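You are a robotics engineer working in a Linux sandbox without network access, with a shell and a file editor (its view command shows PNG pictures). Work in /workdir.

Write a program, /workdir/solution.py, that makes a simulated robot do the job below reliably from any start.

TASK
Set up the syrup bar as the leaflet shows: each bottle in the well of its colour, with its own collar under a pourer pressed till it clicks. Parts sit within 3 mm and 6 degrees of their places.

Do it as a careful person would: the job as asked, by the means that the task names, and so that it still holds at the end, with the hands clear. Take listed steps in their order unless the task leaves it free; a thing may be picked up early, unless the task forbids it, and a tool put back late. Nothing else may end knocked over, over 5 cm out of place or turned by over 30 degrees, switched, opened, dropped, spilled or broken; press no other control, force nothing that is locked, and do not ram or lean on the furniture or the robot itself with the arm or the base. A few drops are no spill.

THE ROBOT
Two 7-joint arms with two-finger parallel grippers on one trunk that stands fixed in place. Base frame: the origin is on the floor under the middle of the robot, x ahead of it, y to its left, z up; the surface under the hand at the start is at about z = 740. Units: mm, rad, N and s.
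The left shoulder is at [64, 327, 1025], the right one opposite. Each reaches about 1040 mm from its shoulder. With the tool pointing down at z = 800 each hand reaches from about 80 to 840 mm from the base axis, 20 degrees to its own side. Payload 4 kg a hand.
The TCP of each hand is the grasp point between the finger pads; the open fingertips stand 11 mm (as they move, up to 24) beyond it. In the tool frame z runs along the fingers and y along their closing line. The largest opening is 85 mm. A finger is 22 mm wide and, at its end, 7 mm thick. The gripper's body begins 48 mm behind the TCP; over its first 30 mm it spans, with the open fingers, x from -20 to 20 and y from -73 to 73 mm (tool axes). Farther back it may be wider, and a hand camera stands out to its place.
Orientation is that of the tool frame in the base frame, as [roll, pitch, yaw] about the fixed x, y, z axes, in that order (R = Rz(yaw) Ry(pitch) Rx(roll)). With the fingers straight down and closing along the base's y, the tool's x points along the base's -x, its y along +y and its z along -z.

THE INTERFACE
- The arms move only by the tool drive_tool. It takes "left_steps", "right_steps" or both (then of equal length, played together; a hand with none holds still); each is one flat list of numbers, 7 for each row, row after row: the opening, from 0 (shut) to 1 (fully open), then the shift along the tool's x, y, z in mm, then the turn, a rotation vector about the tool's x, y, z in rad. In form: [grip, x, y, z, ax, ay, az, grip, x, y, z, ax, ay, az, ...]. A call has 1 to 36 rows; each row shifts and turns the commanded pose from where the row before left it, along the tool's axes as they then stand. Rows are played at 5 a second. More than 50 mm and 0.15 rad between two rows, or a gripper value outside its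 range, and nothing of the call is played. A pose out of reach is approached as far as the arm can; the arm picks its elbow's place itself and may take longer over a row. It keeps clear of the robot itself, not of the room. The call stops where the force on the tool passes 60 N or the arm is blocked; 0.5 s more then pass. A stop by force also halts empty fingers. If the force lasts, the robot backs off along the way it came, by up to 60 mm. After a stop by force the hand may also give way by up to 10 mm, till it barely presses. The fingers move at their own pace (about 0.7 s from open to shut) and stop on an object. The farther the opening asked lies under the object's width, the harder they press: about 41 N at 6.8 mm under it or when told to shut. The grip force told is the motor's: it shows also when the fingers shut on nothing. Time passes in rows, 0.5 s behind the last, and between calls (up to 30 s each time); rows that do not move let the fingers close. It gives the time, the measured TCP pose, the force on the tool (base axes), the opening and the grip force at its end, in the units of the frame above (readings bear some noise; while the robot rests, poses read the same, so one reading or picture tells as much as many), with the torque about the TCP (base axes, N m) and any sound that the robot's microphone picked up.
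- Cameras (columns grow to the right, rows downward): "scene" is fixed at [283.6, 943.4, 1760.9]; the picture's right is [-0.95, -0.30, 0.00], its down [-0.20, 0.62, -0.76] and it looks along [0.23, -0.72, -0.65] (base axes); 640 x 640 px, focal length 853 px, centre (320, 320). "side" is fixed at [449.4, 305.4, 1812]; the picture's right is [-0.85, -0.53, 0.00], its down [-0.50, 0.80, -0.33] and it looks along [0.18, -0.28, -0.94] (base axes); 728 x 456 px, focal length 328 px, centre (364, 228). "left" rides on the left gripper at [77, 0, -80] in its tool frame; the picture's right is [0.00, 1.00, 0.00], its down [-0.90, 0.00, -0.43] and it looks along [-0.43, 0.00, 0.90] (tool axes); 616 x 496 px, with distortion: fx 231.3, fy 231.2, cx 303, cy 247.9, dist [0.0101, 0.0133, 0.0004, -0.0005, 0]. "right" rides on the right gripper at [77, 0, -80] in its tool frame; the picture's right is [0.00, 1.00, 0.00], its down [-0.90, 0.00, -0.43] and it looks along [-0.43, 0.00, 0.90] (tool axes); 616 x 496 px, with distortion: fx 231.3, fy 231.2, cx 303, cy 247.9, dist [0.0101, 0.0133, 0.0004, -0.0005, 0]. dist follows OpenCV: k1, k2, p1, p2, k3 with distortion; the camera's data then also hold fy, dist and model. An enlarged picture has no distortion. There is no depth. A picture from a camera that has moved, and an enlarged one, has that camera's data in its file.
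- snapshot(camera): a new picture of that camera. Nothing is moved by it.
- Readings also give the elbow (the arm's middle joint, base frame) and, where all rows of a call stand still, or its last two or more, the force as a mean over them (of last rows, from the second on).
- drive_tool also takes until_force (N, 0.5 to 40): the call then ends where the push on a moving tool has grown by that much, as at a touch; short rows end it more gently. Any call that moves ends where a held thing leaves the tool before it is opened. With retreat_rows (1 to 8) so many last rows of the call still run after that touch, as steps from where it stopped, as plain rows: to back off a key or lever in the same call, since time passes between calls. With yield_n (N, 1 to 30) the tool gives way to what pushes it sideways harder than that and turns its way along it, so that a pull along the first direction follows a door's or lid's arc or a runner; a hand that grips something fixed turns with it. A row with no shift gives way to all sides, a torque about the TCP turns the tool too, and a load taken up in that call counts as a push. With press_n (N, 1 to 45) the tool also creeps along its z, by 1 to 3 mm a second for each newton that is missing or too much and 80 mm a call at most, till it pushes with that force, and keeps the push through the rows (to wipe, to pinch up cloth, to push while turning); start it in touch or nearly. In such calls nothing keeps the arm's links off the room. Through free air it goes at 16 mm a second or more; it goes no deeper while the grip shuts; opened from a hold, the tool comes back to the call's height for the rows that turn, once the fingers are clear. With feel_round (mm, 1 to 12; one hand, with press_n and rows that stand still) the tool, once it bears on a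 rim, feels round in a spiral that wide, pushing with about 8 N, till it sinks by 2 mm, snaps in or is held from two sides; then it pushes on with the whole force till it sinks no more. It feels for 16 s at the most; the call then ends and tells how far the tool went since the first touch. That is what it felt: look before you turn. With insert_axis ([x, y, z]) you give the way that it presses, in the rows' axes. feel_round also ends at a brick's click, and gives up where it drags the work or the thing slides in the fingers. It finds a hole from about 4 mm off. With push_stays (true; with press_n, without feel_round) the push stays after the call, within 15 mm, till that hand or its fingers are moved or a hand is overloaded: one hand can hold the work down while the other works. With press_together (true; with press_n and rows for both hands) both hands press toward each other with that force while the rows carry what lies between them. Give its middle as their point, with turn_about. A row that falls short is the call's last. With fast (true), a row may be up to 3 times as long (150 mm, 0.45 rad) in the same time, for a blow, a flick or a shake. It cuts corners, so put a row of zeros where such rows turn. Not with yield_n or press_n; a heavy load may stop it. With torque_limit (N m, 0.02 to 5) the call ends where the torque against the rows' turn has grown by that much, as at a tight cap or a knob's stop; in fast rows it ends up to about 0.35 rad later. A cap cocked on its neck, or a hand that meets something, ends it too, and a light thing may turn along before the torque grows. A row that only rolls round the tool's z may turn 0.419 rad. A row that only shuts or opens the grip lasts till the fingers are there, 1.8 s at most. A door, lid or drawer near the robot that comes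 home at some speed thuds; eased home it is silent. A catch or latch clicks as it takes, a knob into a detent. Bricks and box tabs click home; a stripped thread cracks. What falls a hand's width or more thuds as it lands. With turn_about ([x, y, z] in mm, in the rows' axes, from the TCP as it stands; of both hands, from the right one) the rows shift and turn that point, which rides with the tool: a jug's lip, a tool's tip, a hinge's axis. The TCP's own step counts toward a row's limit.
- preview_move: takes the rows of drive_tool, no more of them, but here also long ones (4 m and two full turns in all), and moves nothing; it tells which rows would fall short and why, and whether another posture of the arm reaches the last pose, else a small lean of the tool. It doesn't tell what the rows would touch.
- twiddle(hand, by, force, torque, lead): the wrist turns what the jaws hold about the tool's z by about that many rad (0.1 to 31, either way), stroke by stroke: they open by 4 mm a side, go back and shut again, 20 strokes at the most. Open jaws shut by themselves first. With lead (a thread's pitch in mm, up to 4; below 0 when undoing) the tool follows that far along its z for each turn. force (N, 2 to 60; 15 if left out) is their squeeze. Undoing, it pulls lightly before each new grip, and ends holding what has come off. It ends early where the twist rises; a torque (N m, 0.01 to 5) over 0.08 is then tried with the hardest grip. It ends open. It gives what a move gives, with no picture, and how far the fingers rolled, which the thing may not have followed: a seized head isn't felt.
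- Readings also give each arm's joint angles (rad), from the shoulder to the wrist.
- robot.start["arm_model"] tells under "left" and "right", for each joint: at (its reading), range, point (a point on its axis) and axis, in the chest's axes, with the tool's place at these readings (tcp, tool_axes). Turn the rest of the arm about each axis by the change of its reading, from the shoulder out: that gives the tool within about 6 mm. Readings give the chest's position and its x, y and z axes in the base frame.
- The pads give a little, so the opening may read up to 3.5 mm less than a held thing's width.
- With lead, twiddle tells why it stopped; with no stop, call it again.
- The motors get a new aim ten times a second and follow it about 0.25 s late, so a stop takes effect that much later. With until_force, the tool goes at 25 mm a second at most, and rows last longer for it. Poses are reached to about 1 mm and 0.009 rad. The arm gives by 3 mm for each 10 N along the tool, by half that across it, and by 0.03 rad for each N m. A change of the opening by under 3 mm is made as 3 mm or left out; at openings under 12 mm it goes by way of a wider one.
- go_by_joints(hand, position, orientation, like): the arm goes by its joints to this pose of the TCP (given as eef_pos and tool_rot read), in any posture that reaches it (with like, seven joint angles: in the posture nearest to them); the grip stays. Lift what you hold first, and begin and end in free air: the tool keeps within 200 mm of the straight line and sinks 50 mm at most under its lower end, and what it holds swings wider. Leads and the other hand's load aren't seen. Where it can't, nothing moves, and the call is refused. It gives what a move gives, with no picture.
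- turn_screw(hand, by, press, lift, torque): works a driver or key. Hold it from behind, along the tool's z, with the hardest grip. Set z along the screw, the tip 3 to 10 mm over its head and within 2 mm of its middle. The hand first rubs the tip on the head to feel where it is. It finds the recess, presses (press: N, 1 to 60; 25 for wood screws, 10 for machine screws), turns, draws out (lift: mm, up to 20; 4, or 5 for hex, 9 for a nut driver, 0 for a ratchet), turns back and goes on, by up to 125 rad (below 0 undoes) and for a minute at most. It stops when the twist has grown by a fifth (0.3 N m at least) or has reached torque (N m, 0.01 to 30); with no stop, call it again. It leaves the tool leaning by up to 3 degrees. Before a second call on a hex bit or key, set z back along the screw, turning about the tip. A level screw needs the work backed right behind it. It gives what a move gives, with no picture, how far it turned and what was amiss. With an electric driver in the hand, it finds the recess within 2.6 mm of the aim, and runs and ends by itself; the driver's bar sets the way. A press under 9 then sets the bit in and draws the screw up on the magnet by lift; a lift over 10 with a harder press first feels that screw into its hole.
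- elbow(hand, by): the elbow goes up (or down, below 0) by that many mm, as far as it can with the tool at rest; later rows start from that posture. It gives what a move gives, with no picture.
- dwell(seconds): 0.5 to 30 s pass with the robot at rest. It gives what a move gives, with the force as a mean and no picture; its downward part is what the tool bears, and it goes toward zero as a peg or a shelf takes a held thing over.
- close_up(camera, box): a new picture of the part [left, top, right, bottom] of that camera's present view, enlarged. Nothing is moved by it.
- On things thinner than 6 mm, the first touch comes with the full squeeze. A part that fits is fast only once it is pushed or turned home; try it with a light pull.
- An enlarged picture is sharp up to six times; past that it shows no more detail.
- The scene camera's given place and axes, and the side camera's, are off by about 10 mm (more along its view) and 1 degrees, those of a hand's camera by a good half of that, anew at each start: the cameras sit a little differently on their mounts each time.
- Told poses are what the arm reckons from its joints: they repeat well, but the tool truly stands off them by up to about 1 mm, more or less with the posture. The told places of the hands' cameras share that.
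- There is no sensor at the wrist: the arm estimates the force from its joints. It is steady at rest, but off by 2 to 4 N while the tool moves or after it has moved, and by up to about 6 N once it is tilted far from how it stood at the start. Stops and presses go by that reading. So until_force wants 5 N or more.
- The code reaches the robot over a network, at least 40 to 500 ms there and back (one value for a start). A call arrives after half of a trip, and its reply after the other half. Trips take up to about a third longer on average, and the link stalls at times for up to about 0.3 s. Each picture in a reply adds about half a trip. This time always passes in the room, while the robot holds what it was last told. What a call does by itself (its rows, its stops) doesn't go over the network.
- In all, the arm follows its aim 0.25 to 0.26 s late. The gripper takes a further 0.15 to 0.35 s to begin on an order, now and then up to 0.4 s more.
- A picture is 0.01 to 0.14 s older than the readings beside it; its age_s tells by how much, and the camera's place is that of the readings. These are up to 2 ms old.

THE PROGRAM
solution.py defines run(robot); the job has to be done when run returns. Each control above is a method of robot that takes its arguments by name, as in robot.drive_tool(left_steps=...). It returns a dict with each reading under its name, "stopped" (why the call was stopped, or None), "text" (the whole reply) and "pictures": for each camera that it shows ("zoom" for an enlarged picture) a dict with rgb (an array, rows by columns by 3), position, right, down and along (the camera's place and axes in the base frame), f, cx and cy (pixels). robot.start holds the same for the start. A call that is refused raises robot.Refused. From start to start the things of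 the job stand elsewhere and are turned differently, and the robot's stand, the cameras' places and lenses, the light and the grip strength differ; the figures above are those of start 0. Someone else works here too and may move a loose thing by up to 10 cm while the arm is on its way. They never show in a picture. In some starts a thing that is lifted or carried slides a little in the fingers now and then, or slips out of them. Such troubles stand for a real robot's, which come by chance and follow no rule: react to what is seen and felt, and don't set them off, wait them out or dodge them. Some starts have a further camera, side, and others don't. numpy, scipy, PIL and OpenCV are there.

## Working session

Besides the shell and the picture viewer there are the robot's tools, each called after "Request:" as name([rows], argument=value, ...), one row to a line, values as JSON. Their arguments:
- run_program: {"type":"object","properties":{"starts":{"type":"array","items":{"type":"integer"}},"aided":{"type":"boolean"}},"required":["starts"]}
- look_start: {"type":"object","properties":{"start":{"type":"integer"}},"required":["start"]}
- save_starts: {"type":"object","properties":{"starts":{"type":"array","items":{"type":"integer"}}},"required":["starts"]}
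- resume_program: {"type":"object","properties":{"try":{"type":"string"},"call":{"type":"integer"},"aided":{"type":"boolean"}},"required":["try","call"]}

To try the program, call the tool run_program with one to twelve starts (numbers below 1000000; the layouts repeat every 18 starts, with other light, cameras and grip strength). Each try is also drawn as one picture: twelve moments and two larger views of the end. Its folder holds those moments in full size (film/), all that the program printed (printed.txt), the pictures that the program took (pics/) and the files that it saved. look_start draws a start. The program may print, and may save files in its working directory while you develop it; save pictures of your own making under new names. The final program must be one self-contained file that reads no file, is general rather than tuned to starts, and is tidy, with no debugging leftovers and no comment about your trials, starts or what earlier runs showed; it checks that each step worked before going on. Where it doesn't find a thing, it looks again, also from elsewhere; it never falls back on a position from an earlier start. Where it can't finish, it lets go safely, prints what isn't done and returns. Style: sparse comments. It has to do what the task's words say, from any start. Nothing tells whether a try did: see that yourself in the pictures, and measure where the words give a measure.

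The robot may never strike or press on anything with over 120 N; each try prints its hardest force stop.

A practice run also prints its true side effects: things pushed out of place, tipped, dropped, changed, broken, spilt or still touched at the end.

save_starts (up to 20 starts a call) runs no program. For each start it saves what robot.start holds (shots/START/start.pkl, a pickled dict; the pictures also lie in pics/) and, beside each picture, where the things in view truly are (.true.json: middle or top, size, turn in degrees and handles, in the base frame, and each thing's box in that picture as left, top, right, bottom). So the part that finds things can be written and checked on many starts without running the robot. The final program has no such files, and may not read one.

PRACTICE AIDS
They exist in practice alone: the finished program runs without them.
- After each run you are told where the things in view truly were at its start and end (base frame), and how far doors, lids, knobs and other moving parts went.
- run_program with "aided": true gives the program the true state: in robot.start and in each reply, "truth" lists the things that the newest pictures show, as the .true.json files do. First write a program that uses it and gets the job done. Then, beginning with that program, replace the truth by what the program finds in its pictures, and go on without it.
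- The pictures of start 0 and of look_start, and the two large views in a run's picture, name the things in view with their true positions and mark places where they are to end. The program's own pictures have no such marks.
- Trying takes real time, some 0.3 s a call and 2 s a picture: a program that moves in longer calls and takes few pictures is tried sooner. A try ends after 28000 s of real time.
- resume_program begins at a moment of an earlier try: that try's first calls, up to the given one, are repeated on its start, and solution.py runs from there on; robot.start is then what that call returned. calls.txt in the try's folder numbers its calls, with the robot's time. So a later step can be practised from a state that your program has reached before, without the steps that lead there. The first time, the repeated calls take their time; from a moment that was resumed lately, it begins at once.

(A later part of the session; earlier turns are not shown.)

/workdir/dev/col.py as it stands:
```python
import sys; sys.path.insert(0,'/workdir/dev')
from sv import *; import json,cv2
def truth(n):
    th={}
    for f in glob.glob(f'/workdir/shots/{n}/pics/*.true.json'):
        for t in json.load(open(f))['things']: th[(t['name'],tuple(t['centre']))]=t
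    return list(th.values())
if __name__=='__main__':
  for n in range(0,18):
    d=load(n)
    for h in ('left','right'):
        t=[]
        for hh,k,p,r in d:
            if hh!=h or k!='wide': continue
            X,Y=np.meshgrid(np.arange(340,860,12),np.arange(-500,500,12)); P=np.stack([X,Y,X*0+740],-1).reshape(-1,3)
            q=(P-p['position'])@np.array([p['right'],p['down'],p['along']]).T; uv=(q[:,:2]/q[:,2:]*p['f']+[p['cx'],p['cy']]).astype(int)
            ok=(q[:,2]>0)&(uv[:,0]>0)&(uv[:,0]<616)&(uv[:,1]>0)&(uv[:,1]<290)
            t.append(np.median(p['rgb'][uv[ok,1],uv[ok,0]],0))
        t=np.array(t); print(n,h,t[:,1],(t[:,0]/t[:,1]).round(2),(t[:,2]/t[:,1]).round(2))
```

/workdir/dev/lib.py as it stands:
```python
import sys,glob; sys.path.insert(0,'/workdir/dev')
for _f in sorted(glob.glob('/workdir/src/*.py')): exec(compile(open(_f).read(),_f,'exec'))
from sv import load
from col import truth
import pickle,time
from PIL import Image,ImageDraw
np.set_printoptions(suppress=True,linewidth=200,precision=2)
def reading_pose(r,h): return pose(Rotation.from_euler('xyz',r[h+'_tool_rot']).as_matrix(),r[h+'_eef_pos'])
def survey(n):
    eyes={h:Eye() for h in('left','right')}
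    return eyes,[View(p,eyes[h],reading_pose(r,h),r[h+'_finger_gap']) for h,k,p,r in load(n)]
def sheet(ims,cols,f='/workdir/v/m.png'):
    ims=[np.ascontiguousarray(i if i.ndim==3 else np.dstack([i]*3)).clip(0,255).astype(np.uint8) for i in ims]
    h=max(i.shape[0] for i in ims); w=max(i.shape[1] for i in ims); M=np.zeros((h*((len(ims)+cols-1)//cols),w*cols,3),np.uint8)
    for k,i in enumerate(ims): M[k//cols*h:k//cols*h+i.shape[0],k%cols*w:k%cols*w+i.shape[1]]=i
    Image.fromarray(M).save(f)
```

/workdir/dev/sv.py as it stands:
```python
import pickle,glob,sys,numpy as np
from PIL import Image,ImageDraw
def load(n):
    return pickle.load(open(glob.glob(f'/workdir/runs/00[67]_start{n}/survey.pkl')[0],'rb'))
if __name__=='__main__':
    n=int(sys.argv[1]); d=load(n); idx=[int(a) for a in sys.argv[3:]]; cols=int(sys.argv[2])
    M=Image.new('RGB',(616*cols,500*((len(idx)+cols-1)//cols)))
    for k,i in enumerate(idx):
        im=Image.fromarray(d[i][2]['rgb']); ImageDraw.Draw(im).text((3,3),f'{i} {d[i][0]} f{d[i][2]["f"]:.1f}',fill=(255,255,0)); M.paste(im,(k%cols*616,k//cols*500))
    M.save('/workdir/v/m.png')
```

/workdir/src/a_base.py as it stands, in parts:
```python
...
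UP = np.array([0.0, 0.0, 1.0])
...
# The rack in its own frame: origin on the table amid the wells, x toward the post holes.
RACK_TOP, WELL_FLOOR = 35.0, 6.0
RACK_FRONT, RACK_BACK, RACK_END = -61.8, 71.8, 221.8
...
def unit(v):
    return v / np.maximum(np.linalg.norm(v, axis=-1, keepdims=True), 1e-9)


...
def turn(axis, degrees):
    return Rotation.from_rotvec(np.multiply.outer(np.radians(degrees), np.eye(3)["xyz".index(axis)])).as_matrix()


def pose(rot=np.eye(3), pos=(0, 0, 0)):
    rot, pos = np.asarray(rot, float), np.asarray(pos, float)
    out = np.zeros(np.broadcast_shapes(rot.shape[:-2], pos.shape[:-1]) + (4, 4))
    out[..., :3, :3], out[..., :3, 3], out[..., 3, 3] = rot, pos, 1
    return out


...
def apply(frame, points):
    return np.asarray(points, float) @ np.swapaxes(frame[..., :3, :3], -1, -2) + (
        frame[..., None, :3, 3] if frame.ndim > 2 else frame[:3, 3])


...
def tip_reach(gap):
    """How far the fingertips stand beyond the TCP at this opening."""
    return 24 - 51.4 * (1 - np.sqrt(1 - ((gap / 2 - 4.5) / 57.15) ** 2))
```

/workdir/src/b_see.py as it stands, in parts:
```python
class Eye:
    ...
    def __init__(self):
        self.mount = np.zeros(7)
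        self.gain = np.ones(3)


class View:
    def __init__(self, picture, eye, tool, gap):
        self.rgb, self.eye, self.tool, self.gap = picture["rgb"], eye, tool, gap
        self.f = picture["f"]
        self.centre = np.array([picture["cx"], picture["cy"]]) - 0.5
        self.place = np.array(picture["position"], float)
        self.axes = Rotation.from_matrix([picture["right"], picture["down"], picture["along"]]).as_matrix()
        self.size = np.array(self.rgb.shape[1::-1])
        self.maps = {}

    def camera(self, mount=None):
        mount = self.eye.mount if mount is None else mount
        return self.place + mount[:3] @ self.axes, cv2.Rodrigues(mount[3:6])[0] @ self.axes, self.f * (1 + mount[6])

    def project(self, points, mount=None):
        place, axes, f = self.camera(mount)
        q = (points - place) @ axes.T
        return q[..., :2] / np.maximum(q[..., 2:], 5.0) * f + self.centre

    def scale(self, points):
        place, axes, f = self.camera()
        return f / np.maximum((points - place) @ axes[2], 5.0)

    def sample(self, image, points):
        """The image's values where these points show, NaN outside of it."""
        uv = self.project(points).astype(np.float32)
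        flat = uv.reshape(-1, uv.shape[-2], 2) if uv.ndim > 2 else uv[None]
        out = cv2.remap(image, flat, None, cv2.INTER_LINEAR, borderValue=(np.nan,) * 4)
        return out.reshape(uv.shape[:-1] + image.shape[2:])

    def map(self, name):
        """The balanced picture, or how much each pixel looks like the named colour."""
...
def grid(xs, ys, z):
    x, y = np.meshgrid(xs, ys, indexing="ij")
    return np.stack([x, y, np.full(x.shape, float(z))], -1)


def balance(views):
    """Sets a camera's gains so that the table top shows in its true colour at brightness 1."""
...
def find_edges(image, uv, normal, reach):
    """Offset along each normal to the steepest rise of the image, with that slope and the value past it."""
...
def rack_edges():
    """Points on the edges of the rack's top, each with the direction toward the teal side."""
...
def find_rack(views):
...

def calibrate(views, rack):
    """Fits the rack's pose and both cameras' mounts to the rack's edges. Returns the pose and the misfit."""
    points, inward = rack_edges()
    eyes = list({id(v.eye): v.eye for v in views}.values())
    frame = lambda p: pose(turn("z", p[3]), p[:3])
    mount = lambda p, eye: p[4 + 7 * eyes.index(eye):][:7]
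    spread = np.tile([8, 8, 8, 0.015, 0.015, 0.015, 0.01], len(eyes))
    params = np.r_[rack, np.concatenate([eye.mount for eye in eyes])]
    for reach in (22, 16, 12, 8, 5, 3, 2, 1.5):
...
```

```bash
cd /workdir; python3 - <<'E'
s=open('src/b_see.py').read()
s=s.replace("self.mount = np.zeros(7)","self.mount = np.zeros(6)")
s=s.replace('''    def camera(self, mount=None):
        mount = self.eye.mount if mount is None else mount
        return self.place + mount[:3] @ self.axes, cv2.Rodrigues(mount[3:6])[0] @ self.axes, self.f * (1 + mount[6])

    def project(self, points, mount=None):
        place, axes, f = self.camera(mount)
        q = (points - place) @ axes.T
        return q[..., :2] / np.maximum(q[..., 2:], 5.0) * f + self.centre

    def scale(self, points):
        place, axes, f = self.camera()
        return f / np.maximum((points - place) @ axes[2], 5.0)
''','''    def camera(self):
        mount = self.eye.mount
        return self.place + mount[:3] @ self.axes, cv2.Rodrigues(mount[3:])[0] @ self.axes

    def project(self, points):
        place, axes = self.camera()
        q = (points - place) @ axes.T
        return q[..., :2] / np.maximum(q[..., 2:], 5.0) * self.f + self.centre

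    def scale(self, points):
        place, axes = self.camera()
        return self.f / np.maximum((points - place) @ axes[2], 5.0)

    def gradient(self, points, normal):
        """Pixels that each point's image goes along its normal for a mm's shift along x, y and z."""
        uv = self.project(points)
        return np.stack([dot(self.project(points + 0.01 * e) - uv, normal) * 100 for e in np.eye(3)], -1)

    def across(self, points, tangent, side):
        """Image normals of edges that run along tangent, pointing toward side."""
        uv = self.project(points)
        normal = unit(self.project(points + 0.1 * tangent) - uv)[:, ::-1] * [1, -1]
        return normal * np.sign(dot(self.project(points + 0.1 * side) - uv, normal))[:, None]
''')
i=s.index('def calibrate')
s=s[:i]+'''def fingertip_edges(gap):
    """Points on the fingertips' outline in the tool frame, with each edge's direction and its outer side."""
    points, tangent, side = [], [], []
    tip, half = tip_reach(gap) + FO[0], gap / 2 + FO[1]
    for s in (1, -1):
        for a, b, out in (((FO[2], half + 1.5, tip), (FO[2], half + 5, tip), (1, 0, 1)),
                          ((8, half, tip), (-8, half, tip), (0, -1, 0)),
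                          ((-FO[3], half, tip - 3), (-FO[3], half, tip - 25), (0, -1, 0))):
            line = np.linspace(a, b, 8) * [1, s, 1]
            points.append(line)
            tangent.append(np.tile(unit(line[-1] - line[0]), (8, 1)))
            side.append(np.tile(np.multiply(out, [1, s, 1]), (8, 1)))
    return np.vstack(points), np.vstack(tangent), np.vstack(side)


FO = [0, 0, 11, 11]
FW = [1.0]


def calibrate(views, rack):
    """Fits the rack's pose and the cameras' mounts to the edges of the rack and of the fingertips."""
    points, inward = rack_edges()
    eyes = list({id(v.eye): v.eye for v in views}.values())
    rack = rack.copy()
    wobble = np.zeros((len(views), 6))
    spread = np.r_[50, 50, 10, 1, np.tile([8, 8, 8, 0.015, 0.015, 0.015], len(eyes)),
                   np.tile([0.4, 0.4, 0.4, 0.001, 0.001, 0.001], len(views))]
    for reach in (22, 16, 12, 8, 6, 4, 3, 2, 1.5, 1.5):
        frame = pose(turn("z", rack[3]), rack[:3])
        blocks = []
        for k, view in enumerate(views):
            place, axes = view.camera()
            rgb = view.map("rgb")
            world, way = apply(frame, points), inward @ frame[:3, :3].T
            world += wobble[k, :3] + np.cross(wobble[k, 3:], world - place)
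            sets = [(world, np.cross(way, UP), way, rgb[..., 1] - 0.8 * rgb[..., 0], 0.01, 0.28)]
            if reach < 10 and FW[0]:
                tips, tangent, side = fingertip_edges(view.gap)
                rot = view.tool[:3, :3].T
                sets.append((apply(view.tool, tips), tangent @ rot, side @ rot, rgb[..., 1], 0.04, 0.55))
            for on_finger, (at, tangent, side, image, least_slope, least_past) in enumerate(sets):
                normal, scale = view.across(at, tangent, side), view.scale(at)
                offset, slope, past = find_edges(image, view.project(at), normal, max(3, int(reach * np.median(scale))))
                ok = (slope > least_slope) & (past > least_past)
                at, g = at[ok], view.gradient(at[ok], normal[ok])
                spin = np.cross(at - place, g)
                jac = np.zeros((len(at), len(spread)))
                jac[:, 4 + 6 * eyes.index(view.eye):][:, :6] = np.c_[-g @ axes.T, spin @ axes.T]
                if not on_finger:
                    jac[:, :4] = np.c_[g, np.cross(at - rack[:3], g)[:, 2]]
                    jac[:, 4 + 6 * (len(eyes) + k):][:, :6] = np.c_[g, spin]
                blocks.append((jac, offset[ok], np.maximum(reach / 4 * scale[ok], 0.5) / (FW[0] if on_finger else 1)))
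        jac, offset, sigma = (np.concatenate(part) for part in zip(*blocks))
        held = np.r_[0, 0, rack[2] - TABLE, 0, np.concatenate([eye.mount for eye in eyes]), wobble.ravel()]
        step, rest = solve(jac, offset, sigma, held, spread)
        rack += step[:4] * [1, 1, 1, 180 / np.pi]
        for k, eye in enumerate(eyes):
            eye.mount = eye.mount + step[4 + 6 * k:][:6]
        wobble += step[4 + 6 * len(eyes):].reshape(-1, 6)
    DBG.update(wobble=wobble)
    return pose(turn("z", rack[3]), rack[:3]), np.mean(abs(rest) < 1)


DBG = {}


def solve(jac, offset, sigma, held, spread):
    """A robust Gauss-Newton step for parameters that now lie at held, with a prior of that spread about zero."""
    rest = offset
    for _ in range(6):
        weighed = jac.T / (sigma ** 2 + rest ** 2) / 4
        step = np.linalg.solve(weighed @ jac + np.diag(spread ** -2.0), weighed @ offset - held / spread ** 2)
        rest = offset - jac @ step
    return step, rest
'''
open('src/b_see.py','w').write(s)
E
cat > dev/t1.py <<'E'
from lib import *
out={}; FW[0]=float(sys.argv[1]); E=[];F=[];WB=[]
for n in range(18):
    t0=time.time(); eyes,vs=survey(n)
    for e in eyes.values(): balance([v for v in vs if v.eye is e and v.f<250])
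    r=find_rack([v for v in vs if v.f<250]); R,m=calibrate(vs,r); e=R[:3,3]-[680,50*round(R[1,3]/50),740]; E.append(e); WB.append(DBG['wobble'])
    fr=[]
    for ey in eyes.values():
        o=[]
        for v in vs:
            if v.eye is not ey or v.f>250: continue
            t,tg,sd=fingertip_edges(v.gap); rot=v.tool[:3,:3].T; at=apply(v.tool,t); nn=v.across(at,tg@rot,sd@rot)
            off,sl,pa=find_edges(v.map('rgb')[...,1],v.project(at),nn,8); o.append(np.where((sl>.04)&(pa>.55),off/v.scale(at),np.nan))
        fr.append(np.nanmedian(np.array(o).reshape(-1,6,8),axis=(0,2))); F.append(fr[-1])
    print(n,e,round(np.degrees(np.arctan2(R[1,0],R[0,0])),2),round(m,2),*[(e.mount*[1,1,1,57,57,57]).round(1) for e in eyes.values()],*np.round(fr,1),round(time.time()-t0,1))
    out[n]=(R,{h:(e.mount,e.gain) for h,e in eyes.items()})
print(np.mean(E,0),np.std(E,0),np.nanmean(F,0),np.nanstd(F,0),np.std(WB,(0,1))*[1,1,1,1e3,1e3,1e3])
pickle.dump(out,open('/workdir/dev/cal.pkl','wb'))
E
cd dev; python3 t1.py 0
```

```text
0 [0.92 0.11 0.11] -0.02 0.99 [-3.4 -0.6  2.1 -0.1  0.5 -0. ] [ 4.  -2.8 -5.9 -0.3  0.1 -0.4] [-1.1  0.7 -0.2 -1.1 -0.1 -1. ] [-1.3  0.6  0.1 -1.1  0.2 -0.8] 1.2
1 [0.97 0.15 0.9 ] -0.06 0.99 [ 0.5 -1.  -3.1  0.5  0.4  0.7] [ 0.   0.5  4.9 -0.4 -0.4 -0.6] [-1.1  0.7 -0.1 -1.  -0.2 -1. ] [-1.6  0.3 -0.1 -1.6  0.2 -0.1] 1.6
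2 [-0.9  -1.2   0.35] 0.01 0.99 [ 2.6 -4.1 -4.  -0.3  0.8 -0. ] [-3.5  4.6 -3.5 -0.8 -0.   0.3] [-2.6 -0.7 -1.  -2.7  0.5  0.5] [-2.6 -0.6 -0.7 -2.7 -0.   0. ] 1.0
3 [ 0.2  -1.6   1.24] -0.07 0.99 [ 1.4  5.1 10.3  0.5  0.1  0.1] [-3.7 -8.4  1.7 -0.7  0.5  0.4] [-1.6 -0.4 -1.  -1.4  0.7  0.4] [-2.  -1.3 -1.2 -1.8  0.6  0.6] 1.0
4 [-0.07 -0.94  0.6 ] -0.02 0.99 [-2.1  0.4  1.6  0.3 -0.3  0.1] [-4.9 -4.3  3.9  0.4 -0.4  0.6] [-2.3 -0.5 -0.9 -2.7  0.5  0.5] [-1.9 -0.5 -0.7 -2.1  0.2  0.3] 1.0
5 [ 0.46  1.36 -0.  ] 0.01 0.99 [ 1.1 -2.6  5.4 -0.   0.4  0.5] [-2.5  2.8  4.5  0.6 -0.8  0.2] [-1.8  0.8  0.7 -1.7 -1.1 -1.4] [-1.2  1.4  0.8 -1.3 -0.7 -1.1] 1.1
6 [-0.07 -0.65  0.75] 0.13 0.99 [-5.5 -3.8 -1.8  0.5 -0.1 -0.4] [ -2.6   8.9 -11.3  -0.9  -0.9   0.7] [-2.3 -1.1 -1.2 -2.7  0.5  0.8] [-1.6 -0.6 -0.9 -1.9  0.6  0.5] 1.0
7 [-0.81 -0.19 -0.16] -0.03 0.99 [-6.5 -2.3 -3.   0.4  0.3 -0.2] [-3.2  2.5 -5.2  0.   0.7  0. ] [-2.6  0.4  0.3 -2.7 -0.4 -0.3] [-2.3  0.3  0.4 -2.3 -0.4 -0. ] 1.0
8 [-1.09 -0.72 -0.65] 0.09 0.99 [ 0.8  0.7 11.7 -0.3 -0.2  0.2] [ 2.7 -2.1 -2.1  0.3  0.5  0. ] [-2.5 -0.4 -0.6 -2.7  0.6  0.7] [-1.8  0.8  0.5 -2.2 -0.1  0.2] 1.0
9 [-0.37 -1.24  1.85] 0.06 0.99 [ 1.   1.5 -5.   0.2  0.1  0.7] [-5.5  1.4  2.3  0.3  0.1  0.6] [-2.4 -2.1 -1.6 -2.3  0.5  0.7] [-2.4 -1.3 -1.  -2.3  0.2  0.6] 1.0
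10 [-0.28 -0.17 -0.14] -0.04 0.99 [-2.8 -6.1 -3.3  0.1 -0.4  1. ] [ 1.8 -6.6 -4.2  0.1  0.1  0.4] [-2.7 -0.2 -0.1 -2.7  0.1  0.3] [-2.3  0.2  0.1 -2.3 -0.1 -0.1] 1.0
11 [0.94 0.92 0.56] -0.04 0.99 [ 5.3  0.5  6.  -0.9 -0.2  0.1] [ 1.9  7.   3.2  0.6 -0.1 -0.1] [-1.5  1.   0.6 -1.5 -0.8 -1.1] [-1.6  0.4  0.  -1.5 -0.3 -0.6] 1.0
12 [ 1.15  0.54 -0.19] -0.03 0.99 [ 1.   0.3  0.7  0.2  0.  -0. ] [ 2.6 -7.   6.1 -0.1 -0.  -0.2] [-1.3  1.4  0.5 -1.2 -0.2 -0.9] [-1.3  0.7  0.1 -1.3  0.1 -0.7] 1.0
13 [-0.14 -0.89  1.11] 0.02 0.99 [ 0.4 -3.6 -4.9 -0.3  0.1  0. ] [-6.6  4.7 -3.5 -0.1 -0.1  0.1] [-2.8 -1.2 -0.8 -2.6 -0.1  0.3] [-1.6  0.1 -0.3 -1.6  0.2  0.1] 1.1
14 [-0.57  1.09  0.52] 0.02 0.99 [-2.3  2.4 -6.3 -0.2 -0.5  0.4] [ 0.5  1.  -3.   0.4 -0.4 -0.1] [-2.8  0.5  0.7 -3.  -1.5 -0.8] [-2.4  0.4  0.5 -2.4 -0.6 -0.6] 1.0
15 [0.43 0.2  1.26] -0.08 0.99 [-1.9 -0.5  9.9  0.4  0.4 -0.3] [-0.2 -0.8 11.1  0.4  0.   0.4] [-1.2  0.9  0.4 -0.9 -0.2 -0.8] [-2.1 -0.1 -0.1 -2.  -1.  -1.1] 1.1
16 [-0.36 -1.53  1.63] 0.05 0.99 [-1.9  0.9  6.  -0.3  0.3 -0.1] [-0.6  1.3 -5.7 -0.1  0.5  0.5] [-2.3 -2.  -1.5 -2.4  0.9  1.1] [-2.4 -1.2 -0.9 -2.6  0.2  0.5] 1.0
17 [ 0.67  0.5  -0.06] -0.06 0.98 [-2.   0.8 -9.9 -0.1 -0.2  0.2] [10.3 -1.9 -5.3 -0.1 -0.  -0.3] [-1.5  1.   0.7 -1.3 -0.5 -1.3] [-1.9  0.6  0.3 -1.8 -0.2 -0.5] 0.9
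[ 0.06 -0.24  0.54] [0.67 0.88 0.68] [-1.97 -0.03 -0.23 -1.98 -0.05 -0.17] [0.52 0.9  0.69 0.6  0.54 0.69] [0.25 0.21 0.15 0.49 0.52 0.3 ]
```

```bash
cd /workdir/dev; python3 - <<'E'
from lib import *
for n in (5,9):
    eyes,vs=survey(n)
    for v in vs:
        if v.f<250: print(n,v.tool[:3,:3].T@(v.place-v.tool[:3,3]),Rotation.from_matrix(v.axes@v.tool[:3,:3]).as_rotvec()*57.3,v.gap,round(np.degrees(np.arctan2(v.tool[0,1],-v.tool[1,1]))))
E
```

```text
5 [ 77.53  -0.85 -80.24] [ 19.87  20.03 -88.47] 85.1 0
5 [ 77.58  -1.15 -80.77] [ 19.84  19.85 -88.49] 85.1 10
5 [ 77.1   -1.71 -80.12] [ 19.93  19.92 -88.48] 85.1 -25
5 [ 76.93  -1.13 -80.69] [ 19.82  20.05 -88.41] 85.1 -20
5 [ 75.87  -0.42 -80.94] [ 20.    20.13 -88.4 ] 85.1 -100
5 [ 77.91   0.23 -80.09] [ 20.03  19.92 -88.48] 85.1 70
5 [ 77.53  -1.23 -79.95] [ 19.85  19.95 -88.45] 85.1 -10
5 [ 76.37  -0.85 -78.67] [ 19.93  19.96 -88.44] 85.1 0
5 [ 76.43  -0.63 -79.02] [ 19.88  19.91 -88.38] 85.1 -10
5 [ 76.77  -0.42 -78.93] [ 19.92  20.   -88.5 ] 85.1 25
5 [ 76.94  -1.06 -79.36] [ 19.93  19.89 -88.39] 85.1 20
5 [ 76.98  -0.48 -78.83] [ 20.09  19.88 -88.43] 85.1 100
5 [ 76.57  -0.08 -78.92] [ 19.93  20.12 -88.32] 85.1 -70
5 [ 75.91  -0.37 -79.27] [ 19.92  19.95 -88.43] 85.1 10
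9 [ 76.73   1.46 -80.7 ] [ 20.11  20.02 -88.57] 85.0 0
9 [ 76.03   1.38 -81.01] [ 20.05  19.93 -88.52] 85.0 10
9 [ 76.93   1.37 -80.26] [ 20.09  19.89 -88.47] 85.0 -25
9 [ 77.15   1.86 -80.46] [ 20.07  19.9  -88.45] 85.0 -20
9 [ 78.31   0.44 -79.84] [ 19.91  19.83 -88.45] 85.0 -100
9 [ 75.54  -0.06 -80.56] [ 20.05  20.06 -88.52] 85.0 70
9 [ 77.93   1.34 -79.85] [ 20.03  19.79 -88.51] 85.0 -55
9 [ 76.96   0.38 -78.56] [ 20.04  20.02 -88.5 ] 85.0 0
9 [ 76.66   0.55 -79.02] [ 20.04  19.89 -88.56] 85.0 -10
9 [ 76.35   0.36 -78.45] [ 20.1   19.97 -88.43] 85.0 24
9 [ 76.47   0.32 -78.67] [ 20.16  19.95 -88.44] 85.0 20
9 [ 75.74   0.31 -79.26] [ 19.94  20.05 -88.58] 85.0 100
9 [ 77.28  -0.23 -78.34] [ 20.02  19.88 -88.45] 85.0 -70
9 [ 75.64   0.4  -79.26] [ 20.15  20.   -88.55] 85.0 55
```

```bash
cd /workdir; python3 - <<'E'
s=open('src/b_see.py').read()
s=s.replace('''        self.place = np.array(picture["position"], float)
        self.axes = Rotation.from_matrix([picture["right"], picture["down"], picture["along"]]).as_matrix()
''','''        self.place, self.axes = apply(tool, CAMERA_AT), CAMERA_AXES @ tool[:3, :3].T
''')
s='''CAMERA_AT = np.array([77.0, 0.0, -80.0])
CAMERA_AXES = np.array([[0, 1, 0], [-1, 0, 0], [0, 0, 1]]) @ turn("y", 25.5)


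'''+s
open('src/b_see.py','w').write(s)
E
cd dev; python3 -c "
from lib import *
print(CAMERA_AXES,Rotation.from_matrix(CAMERA_AXES).as_rotvec()*57.3)"; python3 t1.py 0
```

```text
[[ 0.    1.    0.  ]
 [-0.9   0.   -0.43]
 [-0.43  0.    0.9 ]] [ 20.    20.   -88.38]
0 [-0.23 -0.09  0.32] 0.02 0.99 [-3.2 -0.6  1.9 -0.1  0.6  0. ] [ 4.1 -2.4 -5.  -0.4  0.2 -0.3] [-2.2 -0.1 -0.1 -2.2 -0.1 -0.2] [-1.9  0.2  0.  -1.9  0.  -0.2] 0.9
1 [-0.11  0.11  1.13] -0.04 0.99 [ 0.5 -0.9 -3.4  0.4  0.4  0.7] [-0.1  0.9  5.3 -0.5 -0.4 -0.6] [-2.1  0.  -0.  -2.1 -0.3 -0.3] [-2.2 -0.1 -0.  -2.2 -0.2 -0.1] 0.8
2 [-0.14 -0.3   0.18] -0.01 0.99 [ 2.2 -4.  -4.  -0.3  0.7 -0. ] [-4.   4.5 -2.1 -0.8 -0.   0.2] [-1.9  0.3  0.1 -1.9 -0.2 -0.4] [-2.2  0.2  0.2 -2.2 -0.4 -0.5] 0.8
3 [ 0.01 -0.57  0.52] -0.05 0.99 [ 1.7  5.2 10.7  0.5  0.1  0.1] [-3.9 -8.4  3.6 -0.8  0.5  0.3] [-1.8  0.6  0.2 -1.7  0.1 -0.3] [-2.1 -0.4 -0.5 -2.   0.2  0. ] 1.0
4 [ 0.28 -0.1   0.8 ] 0.02 0.99 [-1.9  0.7  1.1  0.3 -0.3  0. ] [-5.1 -4.2  4.9  0.3 -0.4  0.5] [-1.7  0.1 -0.1 -1.7  0.  -0.3] [-2.2 -0.1 -0.1 -2.3 -0.5 -0.5] 1.0
5 [-0.35  0.54  0.01] 0.04 0.99 [ 1.1 -2.6  5.  -0.   0.5  0.5] [-2.5  2.9  5.2  0.6 -0.7  0.2] [-2.4 -0.4 -0.3 -2.3 -0.2 -0.1] [-1.8  0.6  0.3 -1.8 -0.3 -0.5] 1.0
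6 [-0.11  0.45  0.74] 0.06 0.99 [-5.7 -3.5 -2.3  0.5 -0.1 -0.4] [ -3.    7.1 -10.2  -0.9  -1.    0.7] [-2.4 -0.3 -0.1 -2.5 -0.4 -0.2] [-1.8  0.4  0.1 -1.9 -0.2 -0.4] 1.0
7 [ 0.18 -0.33  0.87] -0.03 0.99 [-6.8 -2.3 -4.   0.4  0.3 -0.3] [-3.2  2.5 -5.   0.   0.7 -0.1] [-2.  -0.1 -0.3 -2.  -0.2 -0.3] [-2.2 -0.2 -0.1 -2.2 -0.3 -0.3] 0.9
8 [-0.3  -0.59 -0.32] 0.02 0.99 [ 0.9  0.9 11.4 -0.3 -0.2  0.2] [ 3.  -2.  -1.5  0.3  0.6  0. ] [-1.9  0.2 -0.1 -2.   0.3  0. ] [-1.8  0.7  0.4 -2.1 -0.  -0.1] 0.9
9 [0.07 0.26 1.16] 0.02 0.99 [ 0.9  1.6 -4.7  0.2  0.1  0.5] [-6.3  1.2  4.5  0.3 -0.   0.5] [-2.2 -0.3 -0.2 -2.1 -0.7 -0.6] [-2.   0.2  0.1 -2.  -0.4 -0.5] 0.9
10 [ 0.34 -0.01 -0.24] -0.12 0.99 [-2.9 -5.8 -3.7  0.1 -0.5  1. ] [ 1.7 -6.4 -3.   0.   0.1  0.3] [-1.8  0.4  0.  -1.8  0.2 -0.2] [-2.   0.6  0.4 -1.9 -0.1 -0.5] 1.0
11 [-0.18  0.19  0.64] 0.03 0.99 [ 5.7  0.8  5.8 -0.9 -0.1  0.1] [ 1.9  7.4  3.7  0.6 -0.1 -0.1] [-2.5 -0.3 -0.2 -2.4 -0.1  0.1] [-2.4 -0.2 -0.  -2.3 -0.2 -0.2] 0.9
12 [ 0.47 -0.03  1.35] -0.02 0.99 [ 1.1  0.6 -1.1  0.2  0.   0.1] [ 2.4 -6.7  5.7 -0.1 -0.  -0.2] [-1.9 -0.4 -0.6 -1.8  0.3  0.1] [-2.1 -0.1 -0.1 -2.1 -0.6 -0.6] 1.0
13 [-0.01 -0.43  0.94] -0.01 0.99 [ 0.8 -3.5 -5.  -0.4  0.1  0. ] [-6.6  4.9 -2.3 -0.2 -0.1  0.1] [-2.2 -0.4 -0.4 -2.2 -0.3 -0.3] [-1.9  0.4  0.2 -1.8 -0.  -0.2] 1.0
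14 [-0.38  0.51  2.35] 0.01 0.99 [-2.3  2.8 -8.3 -0.1 -0.4  0.4] [ 0.9  1.2 -4.1  0.4 -0.3 -0.1] [-2.7 -0.7 -0.2 -2.9 -1.6 -0.9] [-2.6 -0.7 -0.2 -2.7 -1.  -0.5] 0.9
15 [-0.04 -0.73  1.29] -0.02 0.99 [-2.1 -0.5  9.5  0.4  0.3 -0.2] [-0.  -0.6 12.2  0.4  0.1  0.5] [-1.7 -0.  -0.4 -1.6  0.8  0.4] [-2.5 -0.7 -0.4 -2.5 -0.6 -0.4] 1.0
16 [ 0.14 -0.13  0.79] -0.07 0.99 [-1.8  1.   6.7 -0.3  0.2 -0.1] [-1.1  0.9 -3.4 -0.1  0.5  0.5] [-2.   0.  -0.2 -2.  -0.  -0.2] [-1.9  0.2  0.  -1.9 -0.2 -0.4] 1.0
17 [0.13 0.04 0.89] 0.01 0.98 [ -2.3   0.9 -11.3  -0.1  -0.2   0.3] [ 9.8 -1.8 -5.  -0.1 -0.1 -0.2] [-1.9 -0.2 -0.3 -1.9 -0.3 -0.3] [-2.   0.3  0.2 -2.1 -0.6 -0.7] 1.0
[-0.01 -0.07  0.75] [0.23 0.37 0.62] [-2.07 -0.   -0.08 -2.08 -0.23 -0.3 ] [0.25 0.37 0.23 0.28 0.4  0.24] [0.18 0.17 0.18 0.46 0.39 0.53]
```

```bash
cd /workdir; sed -i 's/^FO = \[0, 0, 11, 11\]/FO = [-3.4, 0.15, 11, 11]/' src/b_see.py; sed -i 's/RACK_TOP, WELL_FLOOR = 35.0, 6.0/RACK_TOP, WELL_FLOOR = 36.0, 6.0/' src/a_base.py; cd dev; python3 t1.py 1 | cut -c1-30,100-200 | tail -8; python3 t1.py 1 | tail -1
cat >> lib.py <<'E'
def calibrated(n):
    eyes,vs=survey(n); R,c=pickle.load(open('/workdir/dev/cal.pkl','rb'))[n]
    for h in eyes: eyes[h].mount,eyes[h].gain=c[h]
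    return R,eyes,vs
E
python3 - <<'E'
from lib import *
ims=[]
for n in range(18):
    R,eyes,vs=calibrated(n)
    g=grid(np.arange(1150,250,-3.),np.arange(700,-700,-3.),740)
    L=np.array([v.sample(v.map('rgb'),g) for v in vs if v.f<250])
    L[L[...,1]<.25]=np.nan
    ims.append(np.nan_to_num(np.nanmedian(L,0))*170)
sheet(ims,4)
E
```

```text
11 [-0.17  0.14  1.41] 0.02 0.0.1  0.3 -1.  -0.1  1.6 -0.1] [-0.2  1.2 -0.2 -0.1  0.3 -1.2] 1.1
12 [ 0.48 -0.02  2.4 ] -0.02 0-0.1  0.2 -1.  -0.   1.3 -0.1] [-0.1  0.9 -0.4 -0.1  0.3 -1.1] 1.1
13 [ 0.02 -0.42  2.16] -0.01 0-0.1  0.4 -0.8 -0.1  0.5 -0.8] [-0.2  1.4 -0.2 -0.1  0.5 -0.7] 1.2
14 [-0.32  0.46  2.13] -0.02 0-0.   0.3 -1.  -0.2  0.2 -0.9] [-0.2  1.  -0.2 -0.1  0.2 -1.1] 1.2
15 [-0.   -0.65  2.83] -0.02 0-0.1  0.8 -0.7 -0.1  1.3 -0.1] [-0.1  0.3 -1.1 -0.1  0.2 -1.2] 1.1
16 [ 0.15 -0.12  2.32] -0.07 0-0.1  0.5 -0.9 -0.1  0.8 -0.5] [-0.1  1.  -0.3 -0.1  0.3 -1. ] 1.2
17 [ 0.17 -0.    2.35] -0.0 0..2] [-0.1  0.3 -0.9 -0.1  0.5 -0.6] [-0.   0.8 -0.2 -0.2  0.2 -1.4] 1.1
[-0.05 -0.08  1.31] [0.26 0.35  0.4 ] [0.23 0.26 0.19 0.6  0.49 0.6 ]
[-0.05 -0.08  1.31] [0.26 0.35 0.94] [-0.09  1.04 -0.39 -0.09  0.86 -0.54] [0.06 0.47 0.35 0.06 0.5  0.4 ] [0.23 0.26 0.19 0.6  0.49 0.6 ]<stdin>:8: RuntimeWarning: All-NaN slice encountered
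```

View /workdir/v/m.png

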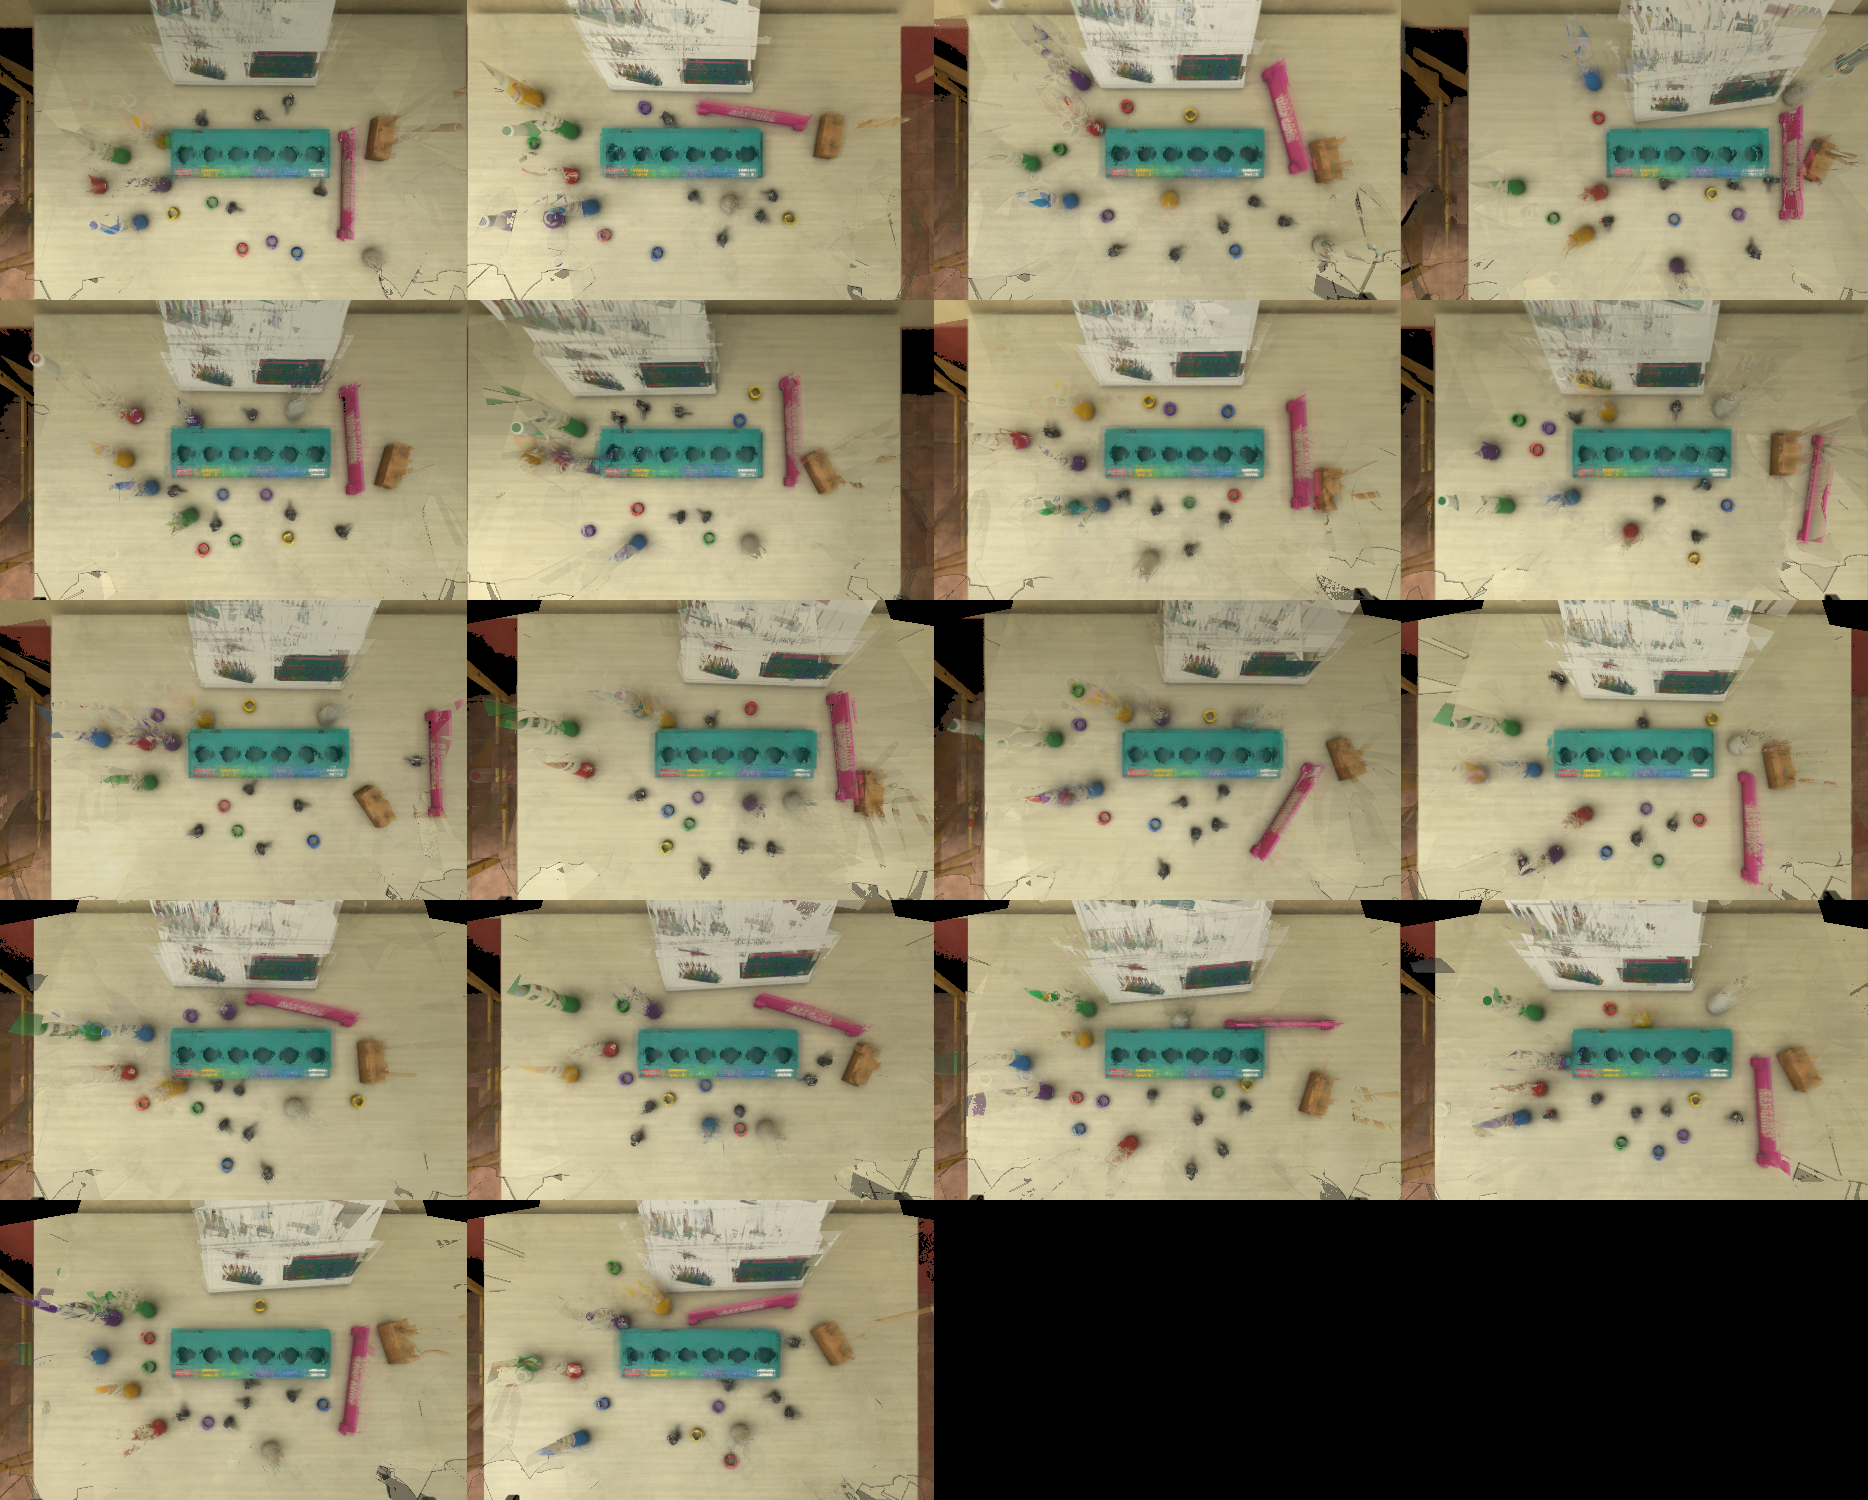

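```bash
cd /workdir; sed -i 's/^FO = .*/FO = [0, -0.12, 8.45, 11]/' src/b_see.py; cd dev;  python3 t1.py 0 | tail -1; python3 t1.py 1 | tail -1;  python3 t1.py 1 | cut -c1-30 | tr '\n' ';'; cd ..; python3 dev/sv.py 0 3 3 13 1; python3 - <<'E'
from PIL import Image
a=Image.open('/workdir/v/m.png'); b=Image.open('/workdir/shots/0/pics/000_scene.png'); c=Image.open('/workdir/shots/3/pics/000_scene.png')
M=Image.new('RGB',(1848,1140)); M.paste(a,(0,0)); M.paste(b,(0,500)); M.paste(c,(640,500)); M.save('/workdir/v/m.png')
E
```

```text
[-0.01 -0.07 -0.25] [0.23 0.37 0.62] [-0.   -0.12 -0.19 -0.01 -0.35 -0.41] [0.26 0.37 0.23 0.28 0.4  0.24] [0.18 0.17 0.18 0.46 0.39 0.53]
[ 0.   -0.11 -0.92] [0.23 0.32 0.31] [-0.    0.03 -0.1  -0.02  0.04 -0.09] [0.05 0.07 0.08 0.05 0.07 0.07] [0.2  0.2  0.22 0.5  0.44 0.52]
0 [-0.22 -0.16 -1.08] 0.02 0.9;1 [-0.08  0.08 -0.53] -0.03 0.;2 [-0.11 -0.37 -1.3 ] 0.0 0.98;3 [ 0.02 -0.48 -0.77] -0.03 0.;4 [ 0.3  -0.12 -0.82] 0.03 0.9;5 [-0.3   0.42 -1.5 ] 0.04 0.9;6 [-0.07  0.31 -0.87] 0.04 0.9;7 [ 0.23 -0.34 -0.97] -0.02 0.;8 [-0.35 -0.72 -1.07] -0.01 0.;9 [ 0.05  0.1  -0.91] 0.03 0.9;10 [ 0.35 -0.05 -1.11] -0.09 0;11 [-0.14  0.23 -1.09] 0.04 0.;12 [ 0.49  0.06 -0.51] -0.01 0;13 [-0.02 -0.58 -0.6 ] -0.01 0;14 [-0.37  0.32 -1.35] -0.01 0;15 [-0.01 -0.47 -0.31] -0.0 0.;16 [ 0.12 -0.17 -0.67] -0.07 0;17 [ 0.12 -0.03 -1.09] 0.01 0.;[ 0.   -0.11 -0.92] [0.23 0.32;
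```

View /workdir/v/m.png

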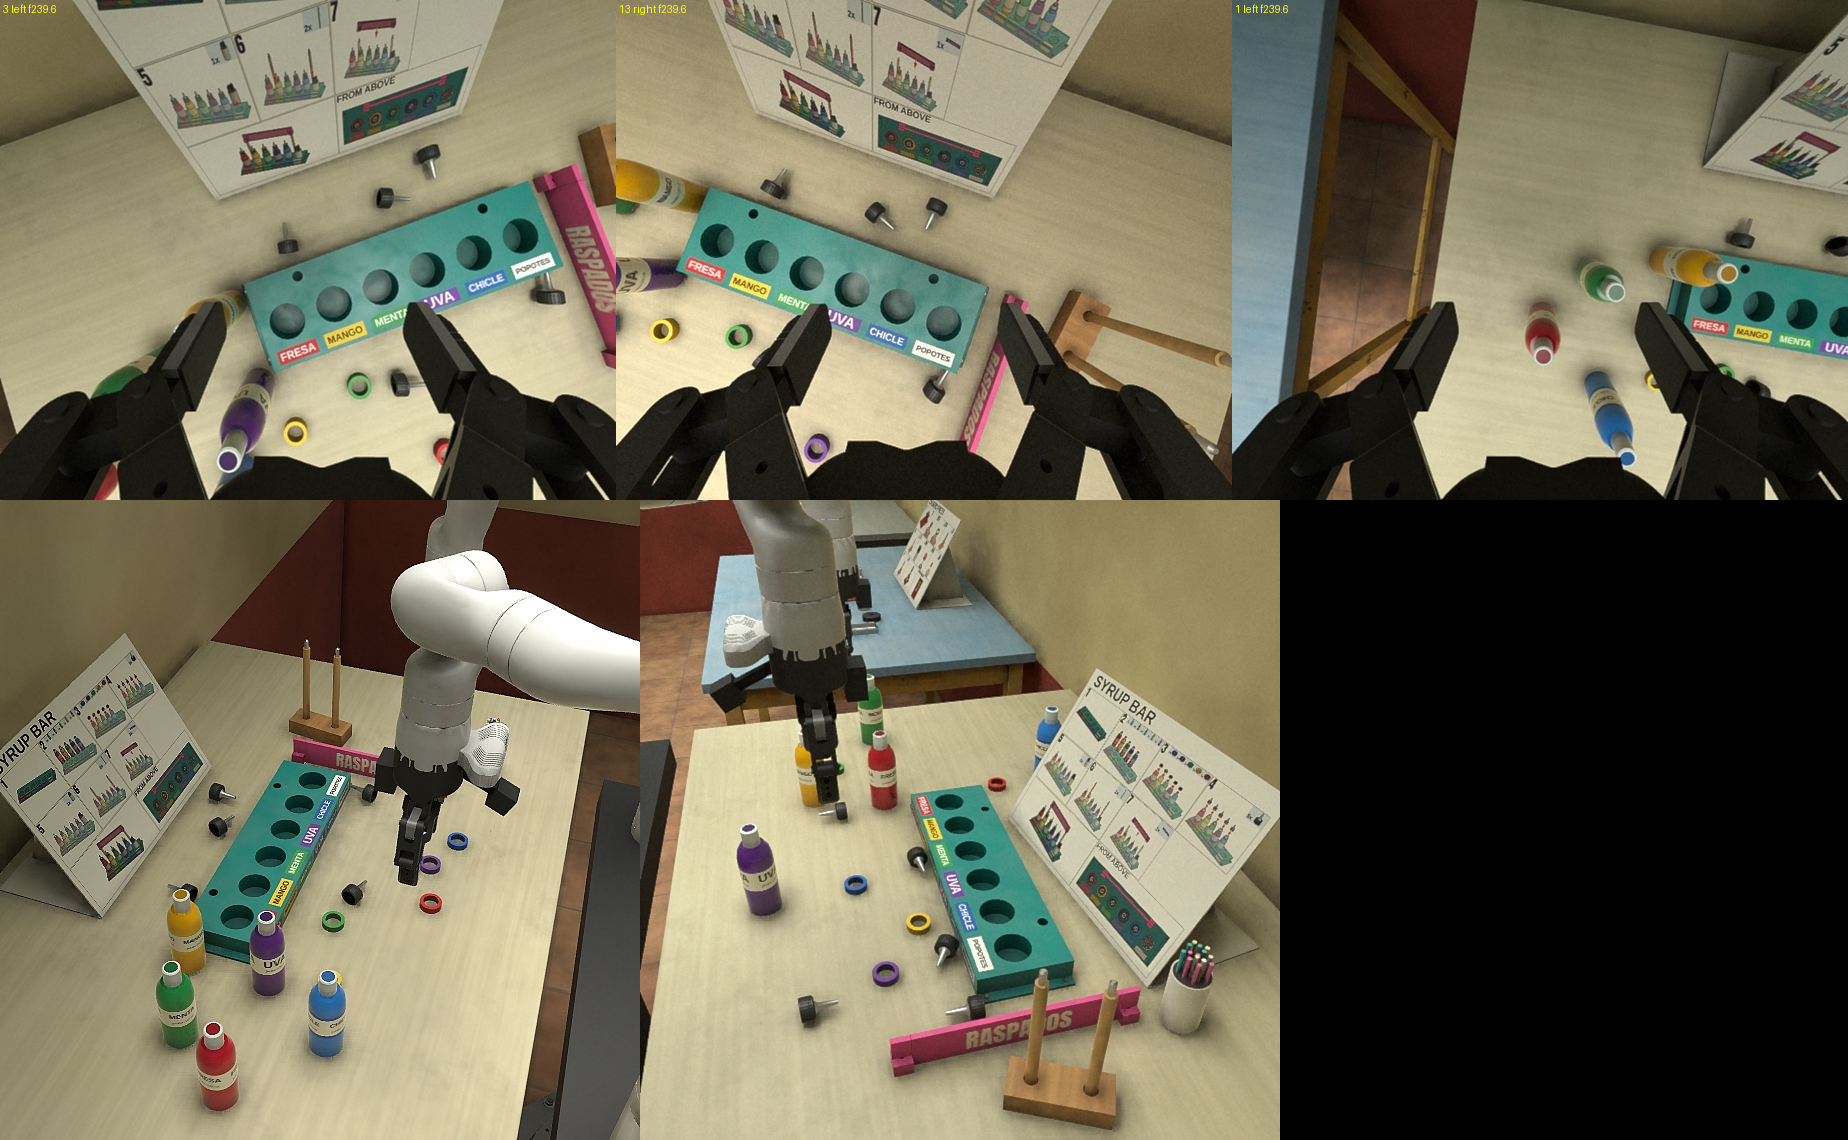

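```bash
cd /workdir; sed -i 's/RACK_TOP, WELL_FLOOR = 36.0, 6.0/RACK_TOP, WELL_FLOOR = 35.0, 6.0/' src/a_base.py; cd dev; python3 t1.py 1 | tail -1; python3 - <<'E'
from lib import *
R,eyes,vs=calibrated(0)
def bp(v,uv,z):
    C,M=v.camera(); r=np.r_[(np.array(uv)-v.centre)/v.f,1]@M; return C+r*(z-C[2])/r[2]
a=(bp(vs[3],(218,198),742)+bp(vs[13],(756-616,118),742))/2; b=bp(vs[13],(994-616,197),742); print(a,b,bp(vs[3],(463,113),742),np.linalg.norm(a-b))
u=unit(b-a); n=np.cross(UP,u); print(n)
def plane(t,us,ws):
    w=n*np.sin(np.radians(t))+UP*np.cos(np.radians(t)); return a+us[None,:,None]*u+ws[:,None,None]*w
for t in range(14,40,2):
    g=plane(t,np.arange(10,430,1.),np.arange(250,0,-1.)); A,B=(v.sample(v.map('rgb')[...,0],g) for v in(vs[3],vs[13])); ok=np.isfinite(A+B); print(t,np.corrcoef(A[ok],B[ok])[0,1].round(3),end='; ')
s=pickle.load(open('/workdir/shots/0/start.pkl','rb'))['pictures']['scene']
g=plane(float(25),np.arange(-40,480,1.),np.arange(420,-20,-1.))
q=(g-s['position'])@np.array([s['right'],s['down'],s['along']]).T; uv=(q[...,:2]/q[...,2:]*s['f']+[s['cx'],s['cy']]).astype(np.float32)
sheet([np.nan_to_num(v.sample(v.map('rgb'),g))*200 for v in(vs[3],vs[13])]+[cv2.remap(s['rgb'],uv,None,1)],3)
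E
```

```text
[ 0.   -0.11  0.08] [0.23 0.32 0.31] [-0.    0.03 -0.1  -0.02  0.04 -0.09] [0.05 0.07 0.08 0.05 0.07 0.07] [0.2  0.2  0.22 0.5  0.44 0.52]
[891.83 173.67 742.  ] [ 894.03 -245.84  742.  ] [ 890.4  -248.86  742.  ] 419.5109523701371
[ 1.    0.01 -0.  ]
14 0.742; 16 0.767; 18 0.795; 20 0.818; 22 0.85; 24 0.894; 26 0.916; 28 0.96; 30 0.963; 32 0.903; 34 0.869; 36 0.85; 38 0.818; 
```

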